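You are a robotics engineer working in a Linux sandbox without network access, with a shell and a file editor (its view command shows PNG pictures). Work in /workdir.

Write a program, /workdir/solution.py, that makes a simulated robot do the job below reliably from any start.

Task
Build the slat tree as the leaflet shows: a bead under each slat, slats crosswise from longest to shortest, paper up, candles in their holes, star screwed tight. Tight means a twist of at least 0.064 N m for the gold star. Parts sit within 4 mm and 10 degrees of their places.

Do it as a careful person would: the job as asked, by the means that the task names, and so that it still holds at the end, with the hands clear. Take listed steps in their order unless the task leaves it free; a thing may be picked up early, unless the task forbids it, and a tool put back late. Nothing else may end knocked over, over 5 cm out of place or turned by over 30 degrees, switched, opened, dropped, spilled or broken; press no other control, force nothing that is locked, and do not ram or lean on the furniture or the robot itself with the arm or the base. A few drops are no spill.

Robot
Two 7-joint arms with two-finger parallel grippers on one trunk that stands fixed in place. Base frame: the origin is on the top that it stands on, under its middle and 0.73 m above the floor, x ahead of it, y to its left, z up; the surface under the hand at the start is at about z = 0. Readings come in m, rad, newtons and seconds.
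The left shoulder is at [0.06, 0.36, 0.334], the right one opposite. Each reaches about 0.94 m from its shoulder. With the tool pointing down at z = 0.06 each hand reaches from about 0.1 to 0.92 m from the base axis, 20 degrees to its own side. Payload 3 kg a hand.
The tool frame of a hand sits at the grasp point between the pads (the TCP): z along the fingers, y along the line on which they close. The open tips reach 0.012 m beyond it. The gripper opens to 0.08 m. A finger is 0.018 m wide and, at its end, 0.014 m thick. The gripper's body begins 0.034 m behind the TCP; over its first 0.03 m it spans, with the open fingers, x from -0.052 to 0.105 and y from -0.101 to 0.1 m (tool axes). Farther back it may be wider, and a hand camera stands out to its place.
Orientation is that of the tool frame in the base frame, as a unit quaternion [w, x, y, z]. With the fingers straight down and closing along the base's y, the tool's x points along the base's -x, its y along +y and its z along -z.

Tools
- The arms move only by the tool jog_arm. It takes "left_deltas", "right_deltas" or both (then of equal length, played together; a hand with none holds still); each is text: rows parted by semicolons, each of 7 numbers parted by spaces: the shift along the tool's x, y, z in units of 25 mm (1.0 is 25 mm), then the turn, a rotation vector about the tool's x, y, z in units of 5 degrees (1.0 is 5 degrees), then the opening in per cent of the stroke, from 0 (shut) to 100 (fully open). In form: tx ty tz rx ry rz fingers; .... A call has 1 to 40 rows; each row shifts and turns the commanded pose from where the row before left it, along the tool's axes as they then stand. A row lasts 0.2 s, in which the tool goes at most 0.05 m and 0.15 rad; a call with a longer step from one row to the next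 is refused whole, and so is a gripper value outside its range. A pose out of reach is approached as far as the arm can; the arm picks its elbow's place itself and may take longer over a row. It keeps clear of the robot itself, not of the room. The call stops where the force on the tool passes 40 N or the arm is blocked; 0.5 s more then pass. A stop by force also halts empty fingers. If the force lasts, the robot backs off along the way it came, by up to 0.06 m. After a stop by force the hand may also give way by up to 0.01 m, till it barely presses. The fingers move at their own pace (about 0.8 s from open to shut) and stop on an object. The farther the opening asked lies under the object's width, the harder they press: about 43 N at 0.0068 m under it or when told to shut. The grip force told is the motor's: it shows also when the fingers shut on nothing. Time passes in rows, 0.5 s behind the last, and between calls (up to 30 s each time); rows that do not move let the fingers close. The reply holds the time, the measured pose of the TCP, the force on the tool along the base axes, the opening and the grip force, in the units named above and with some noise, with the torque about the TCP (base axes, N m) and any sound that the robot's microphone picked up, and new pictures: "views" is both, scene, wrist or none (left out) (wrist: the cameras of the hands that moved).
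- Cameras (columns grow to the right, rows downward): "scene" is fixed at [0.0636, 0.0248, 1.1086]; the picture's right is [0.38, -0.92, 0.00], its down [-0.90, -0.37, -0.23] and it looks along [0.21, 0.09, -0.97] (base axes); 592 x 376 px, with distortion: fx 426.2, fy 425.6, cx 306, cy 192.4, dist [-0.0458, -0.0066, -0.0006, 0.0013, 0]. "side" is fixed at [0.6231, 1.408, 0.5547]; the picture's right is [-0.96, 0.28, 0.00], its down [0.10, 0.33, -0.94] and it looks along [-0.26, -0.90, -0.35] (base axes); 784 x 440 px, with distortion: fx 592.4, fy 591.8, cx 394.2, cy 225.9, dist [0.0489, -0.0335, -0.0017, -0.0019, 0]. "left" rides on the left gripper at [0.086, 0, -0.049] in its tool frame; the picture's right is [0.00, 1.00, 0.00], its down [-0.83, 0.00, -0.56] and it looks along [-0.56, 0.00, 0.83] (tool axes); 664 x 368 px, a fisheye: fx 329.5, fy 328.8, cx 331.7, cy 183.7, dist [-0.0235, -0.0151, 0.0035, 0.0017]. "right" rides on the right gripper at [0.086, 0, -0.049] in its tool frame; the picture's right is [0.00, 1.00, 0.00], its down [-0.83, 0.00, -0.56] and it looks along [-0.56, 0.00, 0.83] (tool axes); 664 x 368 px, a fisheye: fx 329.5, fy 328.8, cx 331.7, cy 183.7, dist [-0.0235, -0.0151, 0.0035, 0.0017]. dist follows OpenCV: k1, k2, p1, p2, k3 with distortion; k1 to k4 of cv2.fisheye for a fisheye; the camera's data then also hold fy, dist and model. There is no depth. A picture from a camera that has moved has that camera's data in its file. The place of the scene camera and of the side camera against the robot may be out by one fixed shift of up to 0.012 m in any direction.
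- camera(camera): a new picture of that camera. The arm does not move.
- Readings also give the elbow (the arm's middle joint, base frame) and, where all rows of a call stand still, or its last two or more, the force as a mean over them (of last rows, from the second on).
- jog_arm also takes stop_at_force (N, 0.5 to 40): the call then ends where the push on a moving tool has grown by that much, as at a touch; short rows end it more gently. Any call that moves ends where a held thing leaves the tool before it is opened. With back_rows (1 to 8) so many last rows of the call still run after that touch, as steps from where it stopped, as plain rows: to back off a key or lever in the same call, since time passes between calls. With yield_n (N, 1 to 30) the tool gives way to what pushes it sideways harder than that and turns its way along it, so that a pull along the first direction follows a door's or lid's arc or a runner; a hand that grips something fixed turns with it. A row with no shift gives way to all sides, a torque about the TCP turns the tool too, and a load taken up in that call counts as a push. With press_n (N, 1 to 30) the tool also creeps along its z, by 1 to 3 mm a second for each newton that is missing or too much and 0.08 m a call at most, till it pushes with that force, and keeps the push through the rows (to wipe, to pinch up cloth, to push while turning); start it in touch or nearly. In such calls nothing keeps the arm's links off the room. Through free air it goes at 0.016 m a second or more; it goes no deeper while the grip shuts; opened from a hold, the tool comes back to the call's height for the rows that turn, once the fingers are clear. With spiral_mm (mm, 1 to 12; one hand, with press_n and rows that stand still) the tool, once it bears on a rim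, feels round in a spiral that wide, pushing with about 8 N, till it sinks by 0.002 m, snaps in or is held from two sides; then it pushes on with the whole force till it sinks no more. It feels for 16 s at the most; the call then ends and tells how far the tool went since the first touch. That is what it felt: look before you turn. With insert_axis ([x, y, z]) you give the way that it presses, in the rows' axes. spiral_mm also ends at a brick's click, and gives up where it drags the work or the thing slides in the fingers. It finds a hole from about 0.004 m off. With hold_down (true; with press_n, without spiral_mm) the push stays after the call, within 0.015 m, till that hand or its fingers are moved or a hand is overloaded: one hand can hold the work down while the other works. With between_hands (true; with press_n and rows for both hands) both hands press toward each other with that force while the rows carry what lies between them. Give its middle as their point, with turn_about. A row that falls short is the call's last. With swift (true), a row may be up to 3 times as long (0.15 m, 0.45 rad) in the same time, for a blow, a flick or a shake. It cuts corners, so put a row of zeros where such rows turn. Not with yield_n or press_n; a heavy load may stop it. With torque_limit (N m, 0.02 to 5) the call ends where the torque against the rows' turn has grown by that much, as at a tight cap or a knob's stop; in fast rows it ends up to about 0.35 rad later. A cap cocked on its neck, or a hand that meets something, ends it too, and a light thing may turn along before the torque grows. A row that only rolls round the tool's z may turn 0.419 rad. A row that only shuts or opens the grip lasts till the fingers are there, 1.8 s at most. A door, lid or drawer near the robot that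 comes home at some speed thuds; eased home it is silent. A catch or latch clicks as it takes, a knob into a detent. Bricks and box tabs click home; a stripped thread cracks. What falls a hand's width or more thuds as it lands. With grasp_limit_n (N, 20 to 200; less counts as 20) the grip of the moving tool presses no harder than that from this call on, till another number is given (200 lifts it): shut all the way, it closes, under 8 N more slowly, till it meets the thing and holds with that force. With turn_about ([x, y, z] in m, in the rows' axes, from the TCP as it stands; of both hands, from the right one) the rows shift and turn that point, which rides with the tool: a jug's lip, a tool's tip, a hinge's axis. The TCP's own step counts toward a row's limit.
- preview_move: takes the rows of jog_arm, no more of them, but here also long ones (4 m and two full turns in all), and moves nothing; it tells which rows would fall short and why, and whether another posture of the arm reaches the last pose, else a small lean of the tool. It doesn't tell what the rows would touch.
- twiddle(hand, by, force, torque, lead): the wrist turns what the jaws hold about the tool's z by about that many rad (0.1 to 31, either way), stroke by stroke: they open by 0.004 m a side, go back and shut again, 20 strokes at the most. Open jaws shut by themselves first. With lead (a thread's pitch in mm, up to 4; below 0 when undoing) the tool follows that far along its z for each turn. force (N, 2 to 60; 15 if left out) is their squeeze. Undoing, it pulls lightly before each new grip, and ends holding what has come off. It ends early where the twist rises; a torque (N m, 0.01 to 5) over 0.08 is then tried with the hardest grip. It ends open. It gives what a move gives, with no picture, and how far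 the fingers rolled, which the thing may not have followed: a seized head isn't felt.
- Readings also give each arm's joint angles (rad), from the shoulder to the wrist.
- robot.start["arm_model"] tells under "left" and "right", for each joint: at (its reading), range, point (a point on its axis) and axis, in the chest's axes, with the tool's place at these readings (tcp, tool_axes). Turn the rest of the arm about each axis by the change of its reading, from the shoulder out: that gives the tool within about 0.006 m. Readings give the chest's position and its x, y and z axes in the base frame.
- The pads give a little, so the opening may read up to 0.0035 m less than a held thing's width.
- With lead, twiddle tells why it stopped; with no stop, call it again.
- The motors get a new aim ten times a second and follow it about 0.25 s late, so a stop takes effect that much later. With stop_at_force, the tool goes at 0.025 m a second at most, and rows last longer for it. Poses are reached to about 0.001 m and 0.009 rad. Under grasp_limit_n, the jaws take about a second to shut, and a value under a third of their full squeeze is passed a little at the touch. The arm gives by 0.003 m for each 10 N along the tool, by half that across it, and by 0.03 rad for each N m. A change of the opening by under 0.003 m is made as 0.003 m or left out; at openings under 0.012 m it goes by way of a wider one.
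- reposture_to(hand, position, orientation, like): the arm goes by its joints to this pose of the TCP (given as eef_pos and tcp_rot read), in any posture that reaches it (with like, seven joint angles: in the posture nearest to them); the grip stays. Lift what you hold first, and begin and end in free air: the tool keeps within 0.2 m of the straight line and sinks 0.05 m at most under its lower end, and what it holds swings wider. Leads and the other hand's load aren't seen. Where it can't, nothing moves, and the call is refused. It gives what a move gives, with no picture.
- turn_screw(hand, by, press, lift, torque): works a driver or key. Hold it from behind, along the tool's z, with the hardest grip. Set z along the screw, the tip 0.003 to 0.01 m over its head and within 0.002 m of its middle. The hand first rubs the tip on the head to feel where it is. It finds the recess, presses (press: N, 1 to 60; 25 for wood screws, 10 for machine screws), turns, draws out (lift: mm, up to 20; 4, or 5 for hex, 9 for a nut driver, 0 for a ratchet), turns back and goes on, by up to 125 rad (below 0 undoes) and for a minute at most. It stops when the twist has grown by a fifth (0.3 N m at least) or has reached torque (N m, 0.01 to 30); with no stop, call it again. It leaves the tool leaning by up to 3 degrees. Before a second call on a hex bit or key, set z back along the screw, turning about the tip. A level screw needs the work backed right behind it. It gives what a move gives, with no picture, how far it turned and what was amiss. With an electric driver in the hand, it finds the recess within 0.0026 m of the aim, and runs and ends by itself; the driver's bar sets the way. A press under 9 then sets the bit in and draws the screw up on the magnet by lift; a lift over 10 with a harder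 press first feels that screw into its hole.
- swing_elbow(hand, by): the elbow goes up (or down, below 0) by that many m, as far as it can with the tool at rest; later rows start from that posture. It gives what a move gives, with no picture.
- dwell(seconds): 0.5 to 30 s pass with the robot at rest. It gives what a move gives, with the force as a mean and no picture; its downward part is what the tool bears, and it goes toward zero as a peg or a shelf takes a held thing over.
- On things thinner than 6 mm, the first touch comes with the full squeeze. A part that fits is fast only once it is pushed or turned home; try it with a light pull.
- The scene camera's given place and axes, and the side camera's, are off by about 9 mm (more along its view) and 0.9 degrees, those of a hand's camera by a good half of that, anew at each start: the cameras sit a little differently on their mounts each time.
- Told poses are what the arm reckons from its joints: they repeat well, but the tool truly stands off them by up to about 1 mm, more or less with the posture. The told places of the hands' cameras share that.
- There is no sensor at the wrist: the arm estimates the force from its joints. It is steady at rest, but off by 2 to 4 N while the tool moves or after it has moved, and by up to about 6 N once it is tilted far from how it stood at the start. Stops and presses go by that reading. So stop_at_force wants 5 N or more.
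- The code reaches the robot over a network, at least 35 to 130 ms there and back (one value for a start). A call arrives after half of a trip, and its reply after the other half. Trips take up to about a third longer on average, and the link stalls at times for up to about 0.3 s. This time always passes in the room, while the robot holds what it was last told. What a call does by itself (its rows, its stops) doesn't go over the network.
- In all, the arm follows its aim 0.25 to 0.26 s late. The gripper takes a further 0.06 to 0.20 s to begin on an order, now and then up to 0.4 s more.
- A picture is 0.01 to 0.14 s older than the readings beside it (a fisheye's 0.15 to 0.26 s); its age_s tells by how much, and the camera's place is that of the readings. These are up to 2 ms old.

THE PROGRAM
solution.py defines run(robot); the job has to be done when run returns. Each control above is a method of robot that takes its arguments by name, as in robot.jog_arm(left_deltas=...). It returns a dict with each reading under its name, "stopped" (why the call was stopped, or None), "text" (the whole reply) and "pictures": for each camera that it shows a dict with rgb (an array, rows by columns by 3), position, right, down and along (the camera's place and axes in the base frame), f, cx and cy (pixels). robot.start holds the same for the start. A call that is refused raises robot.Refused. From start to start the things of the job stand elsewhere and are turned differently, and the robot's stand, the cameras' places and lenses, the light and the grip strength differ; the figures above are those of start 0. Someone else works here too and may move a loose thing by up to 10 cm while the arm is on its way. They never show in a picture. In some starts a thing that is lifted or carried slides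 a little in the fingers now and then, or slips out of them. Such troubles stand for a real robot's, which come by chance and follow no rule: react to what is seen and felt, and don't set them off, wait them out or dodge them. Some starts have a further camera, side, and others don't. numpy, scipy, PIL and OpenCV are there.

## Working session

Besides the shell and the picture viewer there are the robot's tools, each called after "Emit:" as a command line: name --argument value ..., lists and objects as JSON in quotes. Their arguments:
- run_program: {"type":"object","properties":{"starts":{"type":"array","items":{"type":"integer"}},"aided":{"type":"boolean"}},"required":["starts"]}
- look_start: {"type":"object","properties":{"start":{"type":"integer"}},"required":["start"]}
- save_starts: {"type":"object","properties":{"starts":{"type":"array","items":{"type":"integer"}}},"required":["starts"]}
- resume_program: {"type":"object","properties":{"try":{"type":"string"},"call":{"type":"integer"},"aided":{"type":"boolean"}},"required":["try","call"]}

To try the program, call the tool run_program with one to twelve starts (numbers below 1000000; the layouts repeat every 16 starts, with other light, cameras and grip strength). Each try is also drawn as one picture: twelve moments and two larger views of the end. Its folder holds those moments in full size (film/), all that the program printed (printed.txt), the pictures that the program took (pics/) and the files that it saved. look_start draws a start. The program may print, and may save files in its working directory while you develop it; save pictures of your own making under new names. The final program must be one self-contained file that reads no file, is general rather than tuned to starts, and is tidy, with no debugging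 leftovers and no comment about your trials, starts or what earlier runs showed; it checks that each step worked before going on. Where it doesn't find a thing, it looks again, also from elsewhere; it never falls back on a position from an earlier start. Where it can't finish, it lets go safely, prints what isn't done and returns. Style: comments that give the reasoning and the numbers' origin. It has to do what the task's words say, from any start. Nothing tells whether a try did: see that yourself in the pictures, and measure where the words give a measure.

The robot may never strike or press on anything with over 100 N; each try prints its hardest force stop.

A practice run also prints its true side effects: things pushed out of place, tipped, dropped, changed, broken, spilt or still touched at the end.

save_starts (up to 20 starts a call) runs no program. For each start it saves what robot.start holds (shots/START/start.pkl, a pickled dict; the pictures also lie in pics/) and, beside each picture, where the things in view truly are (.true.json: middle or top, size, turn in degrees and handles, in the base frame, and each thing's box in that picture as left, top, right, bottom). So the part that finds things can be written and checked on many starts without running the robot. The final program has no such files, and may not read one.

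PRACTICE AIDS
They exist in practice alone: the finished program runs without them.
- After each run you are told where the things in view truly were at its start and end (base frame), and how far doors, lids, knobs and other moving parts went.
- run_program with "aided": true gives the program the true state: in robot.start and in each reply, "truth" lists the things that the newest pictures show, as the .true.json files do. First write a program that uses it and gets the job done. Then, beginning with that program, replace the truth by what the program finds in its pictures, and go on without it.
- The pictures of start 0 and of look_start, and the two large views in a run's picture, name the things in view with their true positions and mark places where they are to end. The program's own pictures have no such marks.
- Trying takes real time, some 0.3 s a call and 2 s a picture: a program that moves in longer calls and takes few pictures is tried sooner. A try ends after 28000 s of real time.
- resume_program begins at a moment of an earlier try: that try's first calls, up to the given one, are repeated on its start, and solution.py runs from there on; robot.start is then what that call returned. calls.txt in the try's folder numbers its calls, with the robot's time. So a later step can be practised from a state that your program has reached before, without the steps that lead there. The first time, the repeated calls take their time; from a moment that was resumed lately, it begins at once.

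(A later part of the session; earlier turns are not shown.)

```bash
cd /workdir && wc -l src/*.py && cat src/00_head.py src/10_geometry.py src/20_things.py
```

```text
    22 src/00_head.py
   132 src/10_geometry.py
   226 src/20_things.py
   272 src/30_vision.py
   114 src/40_arm.py
   365 src/50_motion.py
   387 src/60_scene.py
   283 src/70_fetch.py
   404 src/80_job.py
  2205 total
"""Builds the slat tree: beads and slats on the rod, candles in their holes, the star screwed tight.

The hand cameras find each thing by fitting its outlines to the edges in their pictures. Grips and
arm postures are then searched in a model of the things, the room and both arms. Each step ends with
a look at its result; if that is amiss, everything is looked at anew and the job goes on from there.
Lengths are in metres and angles in degrees, except the joints', which are in radians.
"""

import collections
import contextlib
import copy
import itertools

import cv2
import numpy as np
from numpy.linalg import inv, norm
from scipy import ndimage
from scipy.linalg import block_diag
from scipy.sparse import csgraph
from scipy.spatial.transform import Rotation

UP = np.array([0.0, 0.0, 1.0])


# ---------------------------------------------------------------------------------------------
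# Poses (4 x 4, or stacks of them) and solids
# ---------------------------------------------------------------------------------------------

def unit(v):
    v = np.asarray(v, float)
    return v / (np.linalg.norm(v, axis=-1, keepdims=True) + 1e-12)


def pose(position=(0, 0, 0), rotation=np.eye(3)):
    T = np.eye(4)
    T[:3, :3], T[:3, 3] = rotation, position
    return T


def shift(x=0.0, y=0.0, z=0.0):
    return pose((x, y, z))


def turn(axis, degrees):
    """Rotation about "x", "y" or "z"."""
    return pose(rotation=Rotation.from_euler(axis, degrees, degrees=True).as_matrix())


def twist(v):
    """Pose from a shift and a rotation vector."""
    return pose(v[:3], Rotation.from_rotvec(v[3:6]).as_matrix())


def rotvec(R):
    return Rotation.from_matrix(R[..., :3, :3]).as_rotvec()


def carry(T, points):
    return np.asarray(points) @ T[:3, :3].T + T[:3, 3]


def blend(A, B, share):
    """The pose that lies `share` of the way from A to B."""
    step = Rotation.from_rotvec(share * rotvec(A[:3, :3].T @ B[:3, :3])).as_matrix()
    return pose(A[:3, 3] + share * (B[:3, 3] - A[:3, 3]), A[:3, :3] @ step)


def apart(A, B):
    """Distance (m) and angle (degrees) between two poses."""
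    return norm(A[:3, 3] - B[:3, 3]), np.degrees(norm(rotvec(A[:3, :3].T @ B[:3, :3])))


def heading(T):
    """Direction of a pose's x axis about the vertical, in degrees."""
    return np.degrees(np.arctan2(T[1, 0], T[0, 0]))


def angle(a, b):
    return np.degrees(np.arccos(np.clip(unit(a) @ unit(b), -1, 1)))


def wrap(degrees, period=360):
    return (degrees + period / 2) % period - period / 2


def pointing(position, axis):
    """A pose whose z is `axis`, reached from upright by the shortest turn."""
    across = np.cross(UP, axis)
    across = unit(across) if norm(across) > 1e-9 else np.array([1.0, 0, 0])
    return twist(np.r_[position, across * np.radians(angle(UP, axis))])


def block(x, y, z, T=np.eye(4)):
    """A solid is a list of boxes (pose, half sizes). This one spans the ranges x, y and z of T."""
    low, high = np.array([x, y, z], float).T
    return [(T @ pose((low + high) / 2), (high - low) / 2)]


def drum(radius, z, T=np.eye(4), boxes=4):
    """A cylinder, as the polygon that some crossed boxes make."""
    side = radius * np.tan(np.pi / (2 * boxes))
    return [block((-radius, radius), (-side, side), z, T @ turn("z", 180 * i / boxes))[0] for i in range(boxes)]


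def moved(T, solid):
    return [(T @ frame, half) for frame, half in solid]


def grown(solid, by):
    return [(frame, half + by) for frame, half in solid]


def stacked(solid):
    return np.array([box[0] for box in solid]), np.array([box[1] for box in solid])


def ball_gaps(centres, radii, solid):
    """Least distance from a solid of each set of balls; centres is (sets, balls, 3)."""
    poses, halves = stacked(solid)
    local = np.einsum("nsmi,mij->nsmj", centres[:, :, None] - poses[:, :3, 3], poses[:, :3, :3], optimize=True)
    return (norm(np.maximum(np.abs(local) - halves, 0), axis=-1) - radii[:, None]).min(axis=(1, 2))


def solid_gaps(poses, body, solid, far=0.04):
    """Least distance (at most `far`) from a solid of `body` at each pose, by separating axes."""
    gaps = np.full(len(poses), far)
    if not (solid and body and len(poses)):
        return gaps
    (own, own_half), (other, other_half) = stacked(body), stacked(solid)
    own = poses[:, None] @ own
    offset = np.einsum("nbmi,mij->nbmj", own[:, :, None, :3, 3] - other[:, :3, 3], other[:, :3, :3], optimize=True)
    rough = norm(np.maximum(np.abs(offset) - other_half, 0), axis=-1) - norm(own_half, axis=1)[:, None]
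    n, b, m = np.nonzero(rough < far)
    if len(n):
        A, B = own[n, b, :3, :3].transpose(0, 2, 1), other[m, :3, :3].transpose(0, 2, 1)
        crossed = np.cross(A[:, :, None], B[:, None]).reshape(-1, 9, 3)
        axes = unit(np.concatenate([A, B, crossed + 1e-9], axis=1))
        spans = [(np.abs(axes @ M.transpose(0, 2, 1)) * half[:, None]).sum(-1)
                 for M, half in ((A, own_half[b]), (B, other_half[m]))]
        between = np.abs((axes * (own[n, b, :3, 3] - other[m, :3, 3])[:, None]).sum(-1))
        np.minimum.at(gaps, n, (between - spans[0] - spans[1]).max(axis=1))
    return gaps


def hidden(eye, points, solid):
    """Which points lie behind (or in) a solid, seen from `eye`."""
    if not solid or not len(points):
        return np.zeros(len(points), bool)
    poses, halves = stacked(solid)
    start = np.einsum("mi,mij->mj", eye - poses[:, :3, 3], poses[:, :3, :3])[:, :, None]
    way = poses[:, :3, :3].transpose(0, 2, 1) @ (points - eye).T + 1e-12
    a, b = (-halves[:, :, None] - start) / way, (halves[:, :, None] - start) / way
    enters, leaves = np.minimum(a, b).max(1), np.maximum(a, b).min(1)
    return ((enters < leaves) & (enters < 1) & (leaves > 0)).any(axis=0)


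# ---------------------------------------------------------------------------------------------
# The things: sizes (measured in the hand cameras' pictures), solids and ways to grip them
# ---------------------------------------------------------------------------------------------

BOARD = 0.009  # height of the work board above the table
SLAT_LENGTHS = (0.23, 0.2, 0.17, 0.14, 0.11, 0.08)
HOLE = 0.01  # depth of a candle's hole
TIP = 0.012  # the finger tips reach this far beyond the TCP
ROUND = np.array([turn("z", yaw) for yaw in range(0, 360, 15)])


def downward(yaw=0.0, lean=0.0):
    """Fingers down. At yaw 0 the camera is on the robot's side; a lean above 0 raises the camera."""
    return turn("z", yaw) @ turn("y", 180 + lean)


def pinch(point, yaw, lean, depth, across=0.0):
    """The tool pose that has `point` between the pads, `depth` from the tips, `across` toward the camera."""
    return pose(point) @ downward(yaw, lean) @ shift(-across, 0, depth - TIP)


# What shows of a thing is a list of outlines. "solid": the silhouette of the points' convex hull;
# "face" and "hole": a loop with the colour inside or outside it, which shows where it runs anticlockwise.
Outline = collections.namedtuple("Outline", "kind colour points")
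Grasp = collections.namedtuple("Grasp", "cost tool width")  # the tool's pose is in the thing's frame


def rings(*profile, x=0.0, count=24):
    """Circles about z, one for each (radius, height)."""
    around = np.arange(count) * 2 * np.pi / count
    return np.concatenate([np.c_[x + r * np.cos(around), r * np.sin(around), np.full(count, z)] for r, z in profile])


def frames(*profile):
    """Rectangles about z, one for each (half length, half width, height)."""
    return np.array([(a * x, b * y, z) for x, y, z in profile for a, b in ((1, 1), (-1, 1), (-1, -1), (1, -1))])


class Thing:
    name, colour = "", ""
    solid, outlines = [], []  # for keeping clear of it, and for seeing it
    sure = 0.75  # the share of its outlines that must show; it shows 0.1 to 0.2 more, look-alikes that much less
    rests, yaws = [np.eye(4)], range(0, 180, 5)  # the ways it can lie on a flat top, and the turns to search
    steady = 2  # so many of those ways will do for laying it down
    cant = 1.5  # degrees by which it may sit askew between the pads
    glimpse = 0.4  # so much of its outline has to show in a close picture, whose edge cuts off what is long or held
    flat = 5  # degrees within which it is taken to lie flat
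    twins = np.array([np.eye(4), turn("z", 180)])  # the turns that leave it as it was
    handles = []  # the grasps by which the wrist turns it on the rod
    rolls = ()  # degrees by which the hand may be rolled as it shuts on it; the pads then square it

    def __init__(self, T=None):
        self.pose = T

    def at(self, T):
        """A stand-in that lies at this pose."""
        other = copy.copy(self)
        other.pose = T
        return other

    def body(self):
        return moved(self.pose, self.solid)

    @property
    def place(self):
        return self.pose[:3, 3]

    def points(self):
        return np.concatenate([outline.points for outline in self.outlines])

    def serves(self, grasp):
        """Whether it can be put in its place from this grasp, with that place in the camera's view."""
        return angle(grasp[:3, 2], -UP) < 42

    def tops(self, ahead):
        """Points on its top by which a finger can drag it ahead without its rolling or swerving."""
        return []

    def nearest(self, seat):
        """The seat, turned as the thing now is."""
        return min(seat @ self.twins, key=lambda twin: apart(twin, self.pose)[1])


class Bead(Thing):
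    """A barrel about z, with its origin in the middle."""
    name, colour, cant = "bead", "red", 8
    rests, yaws = [shift(z=0.0075), shift(z=0.015) @ turn("x", 90)], range(0, 180, 30)
    twins = ROUND
    solid = drum(0.015, (-0.0075, 0.0075))
    bulge = [(0.015 - 0.0026 * abs(h) ** 3.5, 0.0075 * h) for h in np.linspace(-1, 1, 7)]
    outlines = [Outline("solid", "red", rings(*bulge)),
                *(Outline("hole", "red", rings((0.0091, 0.0075 * side))[::side]) for side in (1, -1))]

    def grasps(self):
        """On a leaning finger the bead sits toward the low corner."""
        leans = (0, 8, -8, 15, -15, 22, -22, 26, -26, 30, -30, 38, 45, -50)
        for yaw, lean, depth in itertools.product(np.arange(0, 360, 7.5), leans, (0.006, 0.0045, 0.003)):
            across = 0.002 if lean == 0 else -0.004 * lean / 45
            cost = abs(lean) / 15 + (0.006 - depth) * 400 + 3 * (yaw % 15 > 0)
            yield Grasp(cost, pinch((0, 0, 0), yaw, lean, depth, across), 0.03)

    def tops(self, ahead):
        return self.place + rings((0.005, 0.0075), count=8) if abs(self.pose[2, 2]) > 0.99 else []


class Slat(Thing):
    """Its length along x, the paper toward z, the origin in the middle."""
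    colour, glimpse = "green", 0.15
    rests = [shift(z=0.006), shift(z=0.015) @ turn("x", 90)]
    rolls = (6, -6)  # lifts one end of the palm over the candles in their rack
    handles = [Grasp(0, pinch((0, 0, 0), yaw, 0, 0.003), 0.03) for yaw in (0, 180)]

    def __init__(self, length, T=None):
        super().__init__(T)
        self.length = length
        self.name = f"{length * 1000:.0f} mm slat"
        self.solid = block((-length / 2, length / 2), (-0.015, 0.015), (-0.006, 0.006))
        # The bottoms of the candles' holes, in the three longest slats.
        self.sockets = [(side * (length / 2 - 0.013), 0, 0.006 - HOLE) for side in (-1, 1) if length > 0.15]
        # The holes are snug: a candle tips the slat by 8 degrees, till that binds on the rod, and only then goes in.
        self.give = np.radians(8) * (length / 2 - 0.013) - 0.001
        self.outlines = [Outline("solid", "green", frames((length / 2, 0.015, -0.006), (length / 2, 0.015, 0.006))),
                         Outline("hole", "green", frames((0.0064, 0.0064, 0.006))),
                         *(Outline("hole", "green", rings((0.00595, 0.006), x=at[0], count=16)) for at in self.sockets)]

    def grasps(self):
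        """Best near the middle, with the square hole a little toward the camera, where it shows."""
        end, places = self.length / 2 - 0.009, np.arange(-0.097, 0.1, 0.015)
        places, leans = [*places[np.abs(places) < end - 0.005], end, -end], (0, 15, -15, 23, 30, 40)
        for side, lean, ahead, room in itertools.product((1, -1), leans, places, (0.0015, 0.0048)):
            sin, cos = np.sin(np.radians(abs(lean))), np.cos(np.radians(lean))
            depth = (0.006 - room - 0.009 * sin) / cos
            cost = abs(lean) / 15 + abs(ahead - 0.008) * (40 if ahead > 0 else 55) + (room - 0.0015) * 300
            yield Grasp(cost, pinch((side * ahead, 0, 0), 90 - 90 * side, lean, depth), 0.03)

    def tops(self, ahead):
        along = ahead @ self.pose[:3, 0]
        shares = (0.3, 0) if abs(along) > 0.8 else ()
        return [carry(self.pose, (np.sign(along) * share * self.length, 0, 0.006)) for share in shares]


class Candle(Thing):
    """Stands along z on its origin."""
    name, colour, sure, flat, glimpse = "candle", "wax", 0.62, 12, 0.2
    rests, yaws = [shift(z=0.0055) @ turn("y", 90), shift(z=0.0005)], range(0, 360, 15)
    steady = 1  # it only stands in the rack
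    twins = ROUND
    solid = drum(0.0055, (0, 0.037), boxes=2) + drum(0.002, (0.037, 0.049), boxes=2)
    outlines = [Outline("solid", "wax", rings((0.0039, 0), (0.0055, 0.0016), (0.0055, 0.0371))),
                Outline("solid", "gold", rings((0.0012, 0.0371), (0.0027, 0.042), (0.0003, 0.0493), count=12))]

    def grasps(self):
        """With the camera low the hand leans out of the tree, and sees the candle's foot."""
        for yaw, lean in itertools.product(range(0, 360, 15), (-22, -14, -30, -10)):
            yield Grasp(abs(lean + 22) / 10, pinch((0, 0, 0.031), yaw, lean, 0.007), 0.011)
        # One that lies is taken by its lower end, which leaves room for the other hand.
        for twin, yaw, lean in itertools.product(self.twins, (-90, 90), (0, 15, -15, 30, -30, 45)):
            tool = pinch((0, 0, 0), yaw, lean, 0.004 - abs(lean) * 0.00006, -np.clip(lean / 6000, -0.005, 0.005))
            yield Grasp(3 + 2 * (yaw > 0) + abs(lean) / 8, twin @ shift(z=0.007) @ turn("x", -90) @ tool, 0.011)


class Star(Thing):
    """From the hub's underside along z to the top point; the plate's faces look along y."""
    name, colour, sure, flat, glimpse = "star", "gold", 0.72, 0, 0.3
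    rests, yaws = [shift(z=0.012) @ turn("x", 97), np.eye(4)], range(0, 360, 8)
    handles = [Grasp(0, pinch((0, 0, 0.039), yaw, 0, 0.007), 0.01) for yaw in (0, 180)]
    solid = drum(0.011, (0, 0.012)) + block((-0.027, 0.027), (-0.0042, 0.0042), (0.011, 0.062))
    ray = np.array([(x, y, z) for x, z in ((0, -0.004), (0.0075, 0.0103), (0, 0.0276), (-0.0075, 0.0103))
                    for y in (-0.0042, 0.0042)])
    outlines = [Outline("solid", "gold", points) for points in
                [rings((0.0109, 0), (0.0109, 0.012)), rings((0.005, 0.012), (0.004, 0.022), count=8),
                 *map(carry, (shift(z=0.0341) @ turn("y", 72 * i) for i in range(5)), [ray] * 5)]]

    def grasps(self):
        """Only from the top, by the plate's faces, can the wrist screw it on.

        Lying, it is taken by the hub, with hand and camera out of the way of the hand that takes over.
        The dearer grips, such as from end to end, only do for laying it down elsewhere.
        """
        faces = [turn("z", yaw) @ turn("x", -90) for yaw in (0, 180)]
        leans = (0, 10, -10, -20, -30)
        for face, side, inward, depth in itertools.product(faces, (-1, 1), leans, (0.009, 0.007, 0.005)):
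            tool = shift(z=0.0005 - 0.0002 * max(inward, 0)) @ face @ pinch((0, 0, 0), 90 * side, -side * inward, depth)
            yield Grasp(abs(inward) / 10 + (0.009 - depth) * 300 + 12 * (side > 0 or inward > 0), tool, 0.022)
        yield from self.handles
        for face, yaw, lean, depth in itertools.product(faces, (0, 180), (0, 15, -15, 30), (0.007, 0.005, 0.003)):
            tool = shift(z=0.0308) @ face @ pinch((0, 0, 0), yaw, lean, depth)
            yield Grasp(12 + abs(lean) / 10 + (0.007 - depth) * 300, tool, 0.0615)


class Foot(Thing):
    """The foot with its square rod; the origin is on the board."""
    name, colour, sure, yaws = "foot", "white", 0.7, [0]
    radius, top, shoulder, stud = 0.058, 0.036, 0.201, 0.209
    solid = drum(radius, (0, top)) + block((-0.006, 0.006), (-0.006, 0.006), (top, stud))
    outlines = [Outline("face", "white", rings((radius - 0.0003, top - 0.0007), count=64)),
                Outline("solid", "wood",
                        frames((0.006, 0.006, top), (0.006, 0.006, 0.197), (0.0042, 0.0042, shoulder))),
                Outline("solid", "white", rings((0.003, shoulder), (0.003, stud), count=12))]


class Rack(Thing):
    """The candles' rack, along x; the origin is on the board."""
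    name, colour, sure = "rack", "wood", 0.45
    solid = block((-0.126, 0.126), (-0.015, 0.015), (0, 0.012))
    outlines = [Outline("solid", "wood", frames((0.126, 0.015, 0), (0.126, 0.015, 0.012)))]
    sockets = 0.042 * (np.arange(6) - 2.5)


class Leaflet(Thing):
    """The origin is the middle of its lower edge. Board, walls and bin stand fixed around it."""
    name, colour = "leaflet", "white"
    sheet = shift(z=0.0035) @ turn("y", 29.6)
    solid = (block((-0.001, 0.008), (-0.213, 0.213), (0, 0.302), sheet)
             + block((0.004, 0.06), (-0.213, 0.213), (0, 0.2), sheet))
    outlines = [Outline("face", "white", carry(sheet @ shift(z=0.151) @ turn("y", -90), frames((0.151, 0.2107, 0))))]
    board = (-0.345, 0.205), (-0.44, 0.44)
    ground = block(*board, (-0.05, 0)) + block((-0.8, 0.2), (-0.8, 1), (-0.1, -BOARD))
    # Triangulated from the hand cameras: back wall, right wall, bin, the wall shelf over it, the shelf's
    # slanting brackets, and the dresser with lamp and peg rail behind the right arm.
    room = (block((0.2, 0.4), (-1, 1.2), (-0.1, 1.2)) + block((-1.2, 0.4), (-1, -0.8), (-0.1, 1.2))
            + block((-0.05, 0.2), (0.46, 0.8), (0, 0.15)) + block((-0.37, 0.2), (0.39, 1.2), (0.78, 0.9))
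            + block((-0.55, 0), (0.49, 1.1), (-0.02, 0.2), shift(0.2, 0, 0.53) @ turn("y", 30.5))
            + block((-1.4, -0.74), (-0.8, -0.33), (-0.1, 0.66)))
```

```bash
cd /workdir && cat src/70_fetch.py
```

```text
# ---------------------------------------------------------------------------------------------
# Getting a thing into the hand that can put it in its place
# ---------------------------------------------------------------------------------------------

# Where a thing is to go, from how far above it comes, and what gives way to it there.
Errand = collections.namedtuple("Errand", "seat rise yielding", defaults=[()])
Way = collections.namedtuple("Way", "cost hand grasp pick")
Spot = collections.namedtuple("Spot", "reach lying")


class Fetcher:
    def __init__(self, scene):
        self.scene = scene
        self.troubles = 0  # how often in a row the present step has gone wrong

    def picks(self, hand, thing, grasps, solid):
        """Ways to take a thing where it lies: from above, or else along the fingers or from only just above.

        If it leans, the hand may stay up to 16 degrees nearer to level than it does; the pads then square it.
        """
        for width, group in itertools.groupby(grasps, key=lambda grasp: grasp.width):
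            options, tried = [], set()
            for grasp in group:
                tool = thing.pose @ grasp.tool
                slope = np.degrees(np.arcsin(np.clip(tool[2, 1], -1, 1)))
                options.append((grasp, tool, grasp.cost))
                for cant in np.clip(slope, -16, 16) * np.array([0.5, 1]) if 6 < abs(slope) < 25 else thing.rolls:
                    canted = tool @ shift(z=0.007) @ turn("x", cant) @ shift(z=-0.007)
                    options.append((grasp, canted, grasp.cost + abs(cant) / 4 + 2 * (abs(slope) < 6)))
            group, tools, costs = (list(column) for column in zip(*options))
            tools, costs = np.array(tools), np.array(costs)
            closing = tools[:, :3, 1]
            upward = unit(UP - closing * closing[:, 2:])
            rises = np.r_[0.06 * upward, -0.06 * tools[:, :3, 2], 0.025 * upward]
            tools, costs = np.r_[tools, tools, tools], np.r_[costs, costs + 4, costs + 8]
            for pick in hand.reaches(tools, costs, fingers(width + SPARE), rises, solid):
                if pick.index not in tried:
                    tried.add(pick.index)
                    yield Way(pick.cost, hand, group[pick.index % len(group)], pick)

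    def put(self, hand, thing, grasp, errand):
        tools = errand.seat @ thing.twins @ grasp.tool
        return next(hand.reaches(tools, np.zeros(len(tools)), fingers(grasp.width + SPARE), errand.rise * UP,
                                 self.scene.obstacles([thing, *errand.yielding])), None)

    def best_way(self, thing, errand=None, solid=None):
        """The best way to take the thing. One that doesn't serve for the errand means a second grip, and costs more."""
        solid = self.scene.obstacles([thing]) if solid is None else solid
        grasps, ways = list(thing.grasps()), []
        for hand in self.scene.hands if errand else ():
            tried = []
            for way in self.picks(hand, thing, [grasp for grasp in grasps if thing.serves(grasp.tool)], solid):
                if not any(np.allclose(twin, way.grasp.tool) for twin in tried):
                    tried += list(thing.twins @ way.grasp.tool)
                    put = self.put(hand, thing, way.grasp, errand)
                    if put:
                        ways.append(way._replace(cost=way.cost + put.cost))
                    if put or len(tried) > 20 * len(thing.twins):
                        break
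        for hand in self.scene.hands if all(way.cost > 12 for way in ways) else ():
            usual = min((grasp for grasp in grasps if thing.serves(grasp.tool)), key=lambda grasp: grasp.cost)
            for way in itertools.islice(self.picks(hand, thing, grasps, solid), 1):
                stranded = errand and not self.put(hand.other, thing, usual, errand)
                ways.append(way._replace(cost=way.cost + (18 if stranded else 10)))
        return min(ways, key=lambda way: way.cost, default=None)

    def close_in(self, hand, thing, grasp, pick, tool):
        """Down to `tool` the way the pick was planned, and shut. A stop within 3 mm of it is the tips on the board."""
        high = pose(pick.high[:3, 3] - pick.tool[:3, 3]) @ tool
        hand.move(high)
        hand.move(tool, step=0.0025, stop_at_force=10)  # short rows, since a finger may land on something hard
        if apart(hand.pose, tool)[0] > 0.003 or not hand.take(thing, grasp):
            hand.move(high)
            raise hand.failed(pick.posture, f"the fingers missed the {thing.name}")
        return high

    def seize(self, thing, errand=None):
        """Grips a thing; tells the hand, and the pose it came from. Plans anew if a close look shows it elsewhere."""
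        for _ in range(6):
            way = self.best_way(thing, errand)
            if way is None:
                self.unblock(thing)
                continue
            hand, planned = way.hand, thing.pose
            hand.other.park()
            hand.set_fingers(way.grasp.width + SPARE)
            if not hand.travel(way.pick.posture):
                continue
            self.scene.find_again(thing, [hand.look()])
            thing.pose = min(thing.pose @ thing.twins, key=lambda twin: apart(twin, planned)[1])
            distance, degrees = apart(planned, thing.pose)
            if distance < 0.004 and degrees < 8:
                return hand, self.close_in(hand, thing, way.grasp, way.pick, thing.pose @ inv(planned) @ way.pick.tool)
        raise Trouble(f"the {thing.name} can't be taken")

    def pick_up(self, thing, errand=None):
        hand, high = self.seize(thing, errand)
        hand.lift(high)
        return hand

    def unblock(self, thing):
        """Lays aside a neighbour that keeps the fingers from the thing; failing that, pushes the thing out."""
        scene, start = self.scene, thing.pose
        gaps = {other: solid_gaps(start[None], thing.solid, other.body(), far=0.1)[0]
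                for other in scene.spare([*scene.beads, *scene.slats, scene.star]) if other is not thing}
        for other in sorted(gaps, key=gaps.get)[:3]:
            in_the_way = gaps[other] < 0.1 and self.best_way(thing, solid=scene.obstacles([thing, other]))
            if in_the_way and self.best_way(other):
                return self.lay_aside(self.pick_up(other))
        for slide in self.slides(thing):
            helps = self.best_way(thing.at(pose(slide) @ start), solid=grown(scene.obstacles([thing]), 0.006))
            push = helps and self.push_for(thing, slide)
            if push:
                return self.push(thing, slide, *push)
        raise Trouble(f"the {thing.name} is out of both hands' reach")

    def slides(self, thing):
        """Free level shifts: first short ones, and those along or across the thing, which go straight."""
        scene, points = self.scene, carry(thing.pose, thing.points())[:, :2]
        along = np.r_[np.linalg.svd(points - points.mean(axis=0), full_matrices=False)[2][0], 0]
        solids = scene.obstacles([thing]) + scene.stands(), scene.ground()
        choices = itertools.product((0.04, 0.07, 0.11, 0.15), range(0, 360, 30))
        for length, yaw in sorted(choices, key=lambda choice: choice[0] + 0.075 * (choice[1] % 90 > 0)):
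            slide = carry(turn("z", yaw), length * along)
            line = np.array([pose(share * slide) @ thing.pose for share in np.linspace(0, 1, 9)])
            gaps = (solid_gaps(line, thing.solid, solid, far=0.004) for solid in solids)
            if all(gap.min() > gap[0] - 0.001 for gap in gaps):
                yield slide

    def touches(self, thing, ahead):
        """Costs and tool poses from which shut fingers, needing less room than open ones, can move a thing ahead.

        They stand 5 mm behind its middle, or 3 mm over its top.
        """
        points, leans = carry(thing.pose, thing.points()), (0, 7, -7, 15, -15, -25, 30, 45)
        middle = np.r_[(points.min(axis=0) + points.max(axis=0))[:2] / 2, points[:, 2].min()]
        for yaw, lean, aside, height in itertools.product(range(0, 360, 90), leans, (0, 0.006, -0.006), (0.002, 0.006)):
            point = middle + aside * np.cross(UP, ahead) + height * UP
            tool = pinch(point, np.degrees(np.arctan2(ahead[1], ahead[0])) + yaw, lean, 0, -0.009 * np.sign(lean))
            backs = np.array([pose(-back * ahead) @ tool for back in np.arange(0.01, 0.16, 0.003)])
            clear = solid_gaps(backs, fingers(0), thing.body(), far=0.01) > 0.005
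            yield abs(lean) / 15 + 300 * (abs(aside) + height) + (yaw % 180 > 0), backs[clear.argmax()]
        leans = (0, 15, -15, 30, -25, 45, -34, 56)
        for point, yaw, lean in itertools.product(thing.tops(ahead), range(0, 360, 5), leans):
            tool = pinch(point + 0.003 * UP, yaw, lean, 0, -0.009 * np.sign(lean))
            yield abs(lean) / 15 + 3 + 3 * (yaw % 15 > 0), tool

    def push_for(self, thing, slide):
        """A hand that can make the slide, and its way to the thing; or None."""
        scene, (costs, tools) = self.scene, zip(*self.touches(thing, unit(slide)))
        for hand in sorted(scene.hands, key=lambda hand: norm(hand.arm.shoulder - thing.place)):
            reaches = hand.reaches(np.array(tools), costs, fingers(0), 0.05 * UP, scene.obstacles())
            for reach in itertools.islice(reaches, 60):
                starts = np.array([reach.tool, reach.high])
                ways = hand.reaches(starts, (0, 0), fingers(0), slide, scene.obstacles([thing]))
                if len({way.index for way in ways}) == 2:
                    return hand, reach
        return None

    def push(self, thing, slide, hand, reach):
        planned, on_top = thing.place, solid_gaps(reach.tool[None], fingers(0), thing.body())[0] < 0.004
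        hand.other.park()
        hand.set_fingers(0.0)
        hand.go(reach.posture)
        self.scene.find_again(thing, [hand.look()])
        if norm(thing.place - planned) > 0.004:
            return
        hand.move(reach.high)
        touched = hand.move(shift(z=-0.009 * on_top) @ reach.tool, stop_at_force=6)
        start = shift(z=-0.002 * on_top) @ hand.pose  # about 7 N, by the arm's give
        if on_top or not touched:
            hand.move(start, pose(slide) @ start, stop_at_force=20)
            thing.pose = pose((hand.pose - start)[:3, 3] * [1, 1, 0]) @ thing.pose
        hand.move(pose(0.05 * UP - 0.004 * unit(slide)) @ hand.pose)
        self.scene.find_again(thing, [hand.look()])

    def spot(self, hand, rests):
        """A way to lay what the hand holds on a free patch of the board, from where it can be taken by a usual grip.

        If the hand can't lean enough to lay it flat, it is set on an edge, from which it tips flat.
        """
        scene, thing, grasp = self.scene, hand.load, inv(hand.grip)
        tips = frames((0.009, hand.width / 2 + 0.021, TIP + 0.001))  # of the opened fingers
        points = np.r_[thing.points(), carry(grasp, tips)]
        solid, tools, costs, poses = scene.obstacles() + scene.coming(thing), [], [], []
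        places = np.array(list(itertools.product(np.arange(-0.31, 0.1, 0.03), np.arange(-0.39, 0.4, 0.03), [0])))
        for rest, yaw in itertools.product(rests, range(0, 360, 45)):
            lying = turn("z", yaw) @ min(rest @ thing.twins, key=lambda T: (T @ grasp)[2, 2])
            ends = places[:, None] + carry(lying, points)
            inside = (ends[..., 0].min(axis=1) > -0.335) & (np.abs(ends[..., 1]).max(axis=1) < 0.43)
            spots = np.array([scene.leaflet.pose @ pose(place) for place in places[inside]])
            room = solid_gaps(spots @ lying, thing.solid, solid + scene.stands(), far=0.06)
            spots, room = spots[room > 0.015], room[room > 0.015]
            for tip in (0, 15, -15, 30, -30):
                tool = lying @ grasp @ turn("y", tip)
                rise = 0.001 - carry(tool @ hand.grip, points)[:, 2].min()
                drop = rise + (tool @ hand.grip - lying)[2, 3]
                if drop < 0.012 and (tip == 0 or tool[2, 2] < (lying @ grasp)[2, 2]):
                    tools += list(spots @ shift(z=rise) @ tool)
                    costs += list(0.25 / room + 3 * np.abs(spots[:, 1, 3]) + 600 * drop)
                    poses += list(spots @ lying)
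        reaches = hand.reaches(np.reshape(tools, (-1, 4, 4)), costs, fingers(hand.width + SPARE), 0.05 * UP, solid)
        spots = [Spot(reach, poses[reach.index]) for reach in itertools.islice(reaches, 40)]
        ways = ((spot, self.best_way(thing.at(spot.lying), solid=solid)) for spot in spots)
        return next((spot for spot, way in ways if way and way.grasp.cost < 8), spots[0] if spots else None)

    def lay_aside(self, hand, spot=None):
        thing = hand.load
        spot = spot or self.spot(hand, thing.rests[:thing.steady])
        if spot is None:
            raise Trouble(f"there is no room to lay the {thing.name} down")
        hand.other.park()
        hand.go(spot.reach.posture)
        hand.move(spot.reach.tool, stop_at_force=6)
        hand.release()
        thing.pose = spot.lying
        hand.move(spot.reach.high)

    def meeting(self, giver):
        """Postures in which the giver offers the thing, high over the board, and the other hand can take it."""
        scene, thing, taker = self.scene, giver.load, giver.other
        offers = list(itertools.product((0.36, 0.43, 0.3), (0, 0.1, -0.1), (0, 25, -25), (45, 30, 60, 90)))
        tools = np.array([shift(x, y, 0.38) @ downward(90 * taker.side + yaw, -lean) for x, y, yaw, lean in offers])
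        costs = [abs(lean - 45) / 30 + 3 * abs(y) for _, y, _, lean in offers]
        grasps = [grasp for grasp in thing.grasps() if thing.serves(grasp.tool)]
        best, tried = None, set()
        for offer in giver.reaches(tools, costs, giver.front(), np.zeros(3), scene.obstacles()):
            if offer.index in tried or best and offer.cost > best[0] - 2:
                continue
            tried.add(offer.index)
            takes = offer.tool @ giver.grip @ np.array([grasp.tool for grasp in grasps])
            solid = scene.obstacles() + moved(offer.tool, PALM + fingers(giver.width + SPARE))
            take = next(taker.reaches(takes, [grasp.cost for grasp in grasps], fingers(grasps[0].width + SPARE),
                                      -0.07 * takes[:, :3, 2], solid, offer.posture), None)
            if take and (best is None or offer.cost + take.cost < best[0]):
                best = (offer.cost + take.cost, offer, take, grasps[take.index])
        return best

    def hand_over(self, giver, offer, take, grasp):
        scene, thing, taker = self.scene, giver.load, giver.other
        taker.park()
        giver.go(offer.posture)
        taker.set_fingers(grasp.width + SPARE)
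        taker.go(take.posture)
        if not scene.find_held(giver, [giver.look(), taker.look()]):
            self.lay_aside(giver)
            raise Trouble(f"the {thing.name} has shifted in the fingers")
        scene.confirm(thing, [taker.look()], leeway(1.5, 1.5, 0.5, 0.5), reach=5)  # the two arms differ by 1 to 2 mm
        self.close_in(taker, thing, grasp, take, thing.pose @ grasp.tool)
        giver.release()
        giver.move(giver.pose @ shift(z=-0.08))
        giver.park()
        return taker

    def fetch(self, things, errand):
        """Brings one of the things over the errand's seat; returns the hand that holds it."""
        scene = self.scene
        spare = scene.spare(things)
        if not spare:
            raise Trouble(f"no {things[0].name} is to be seen")
        thing = spare[0 if scene.holder(spare[0]) else self.troubles % len(spare)]
        for hand in scene.hands:
            if hand.load and hand.load is not thing:
                self.lay_aside(hand)
        for _ in range(4):
            hand = scene.holder(thing) or self.pick_up(thing, errand)
            put = thing.serves(hand.grasp.tool) and self.put(hand, thing, hand.grasp, errand)
            if put:
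                hand.other.park()
                hand.go(put.posture)
                return hand
            if thing in scene.candles and thing.serves(hand.grasp.tool):  # laid down it would roll; the tree can turn
                raise Trouble(f"the candle's hole is out of the {hand.name} hand's reach")
            upright = [rest for rest in thing.rests[:thing.steady] if rest[2, 2] > 0.9]
            spot = upright and self.spot(hand, upright)
            meeting = not spot and self.meeting(hand)
            if meeting:
                self.hand_over(hand, *meeting[1:])
            else:
                self.lay_aside(hand, spot)
        raise Trouble(f"the {thing.name} can't be brought to its place")
```

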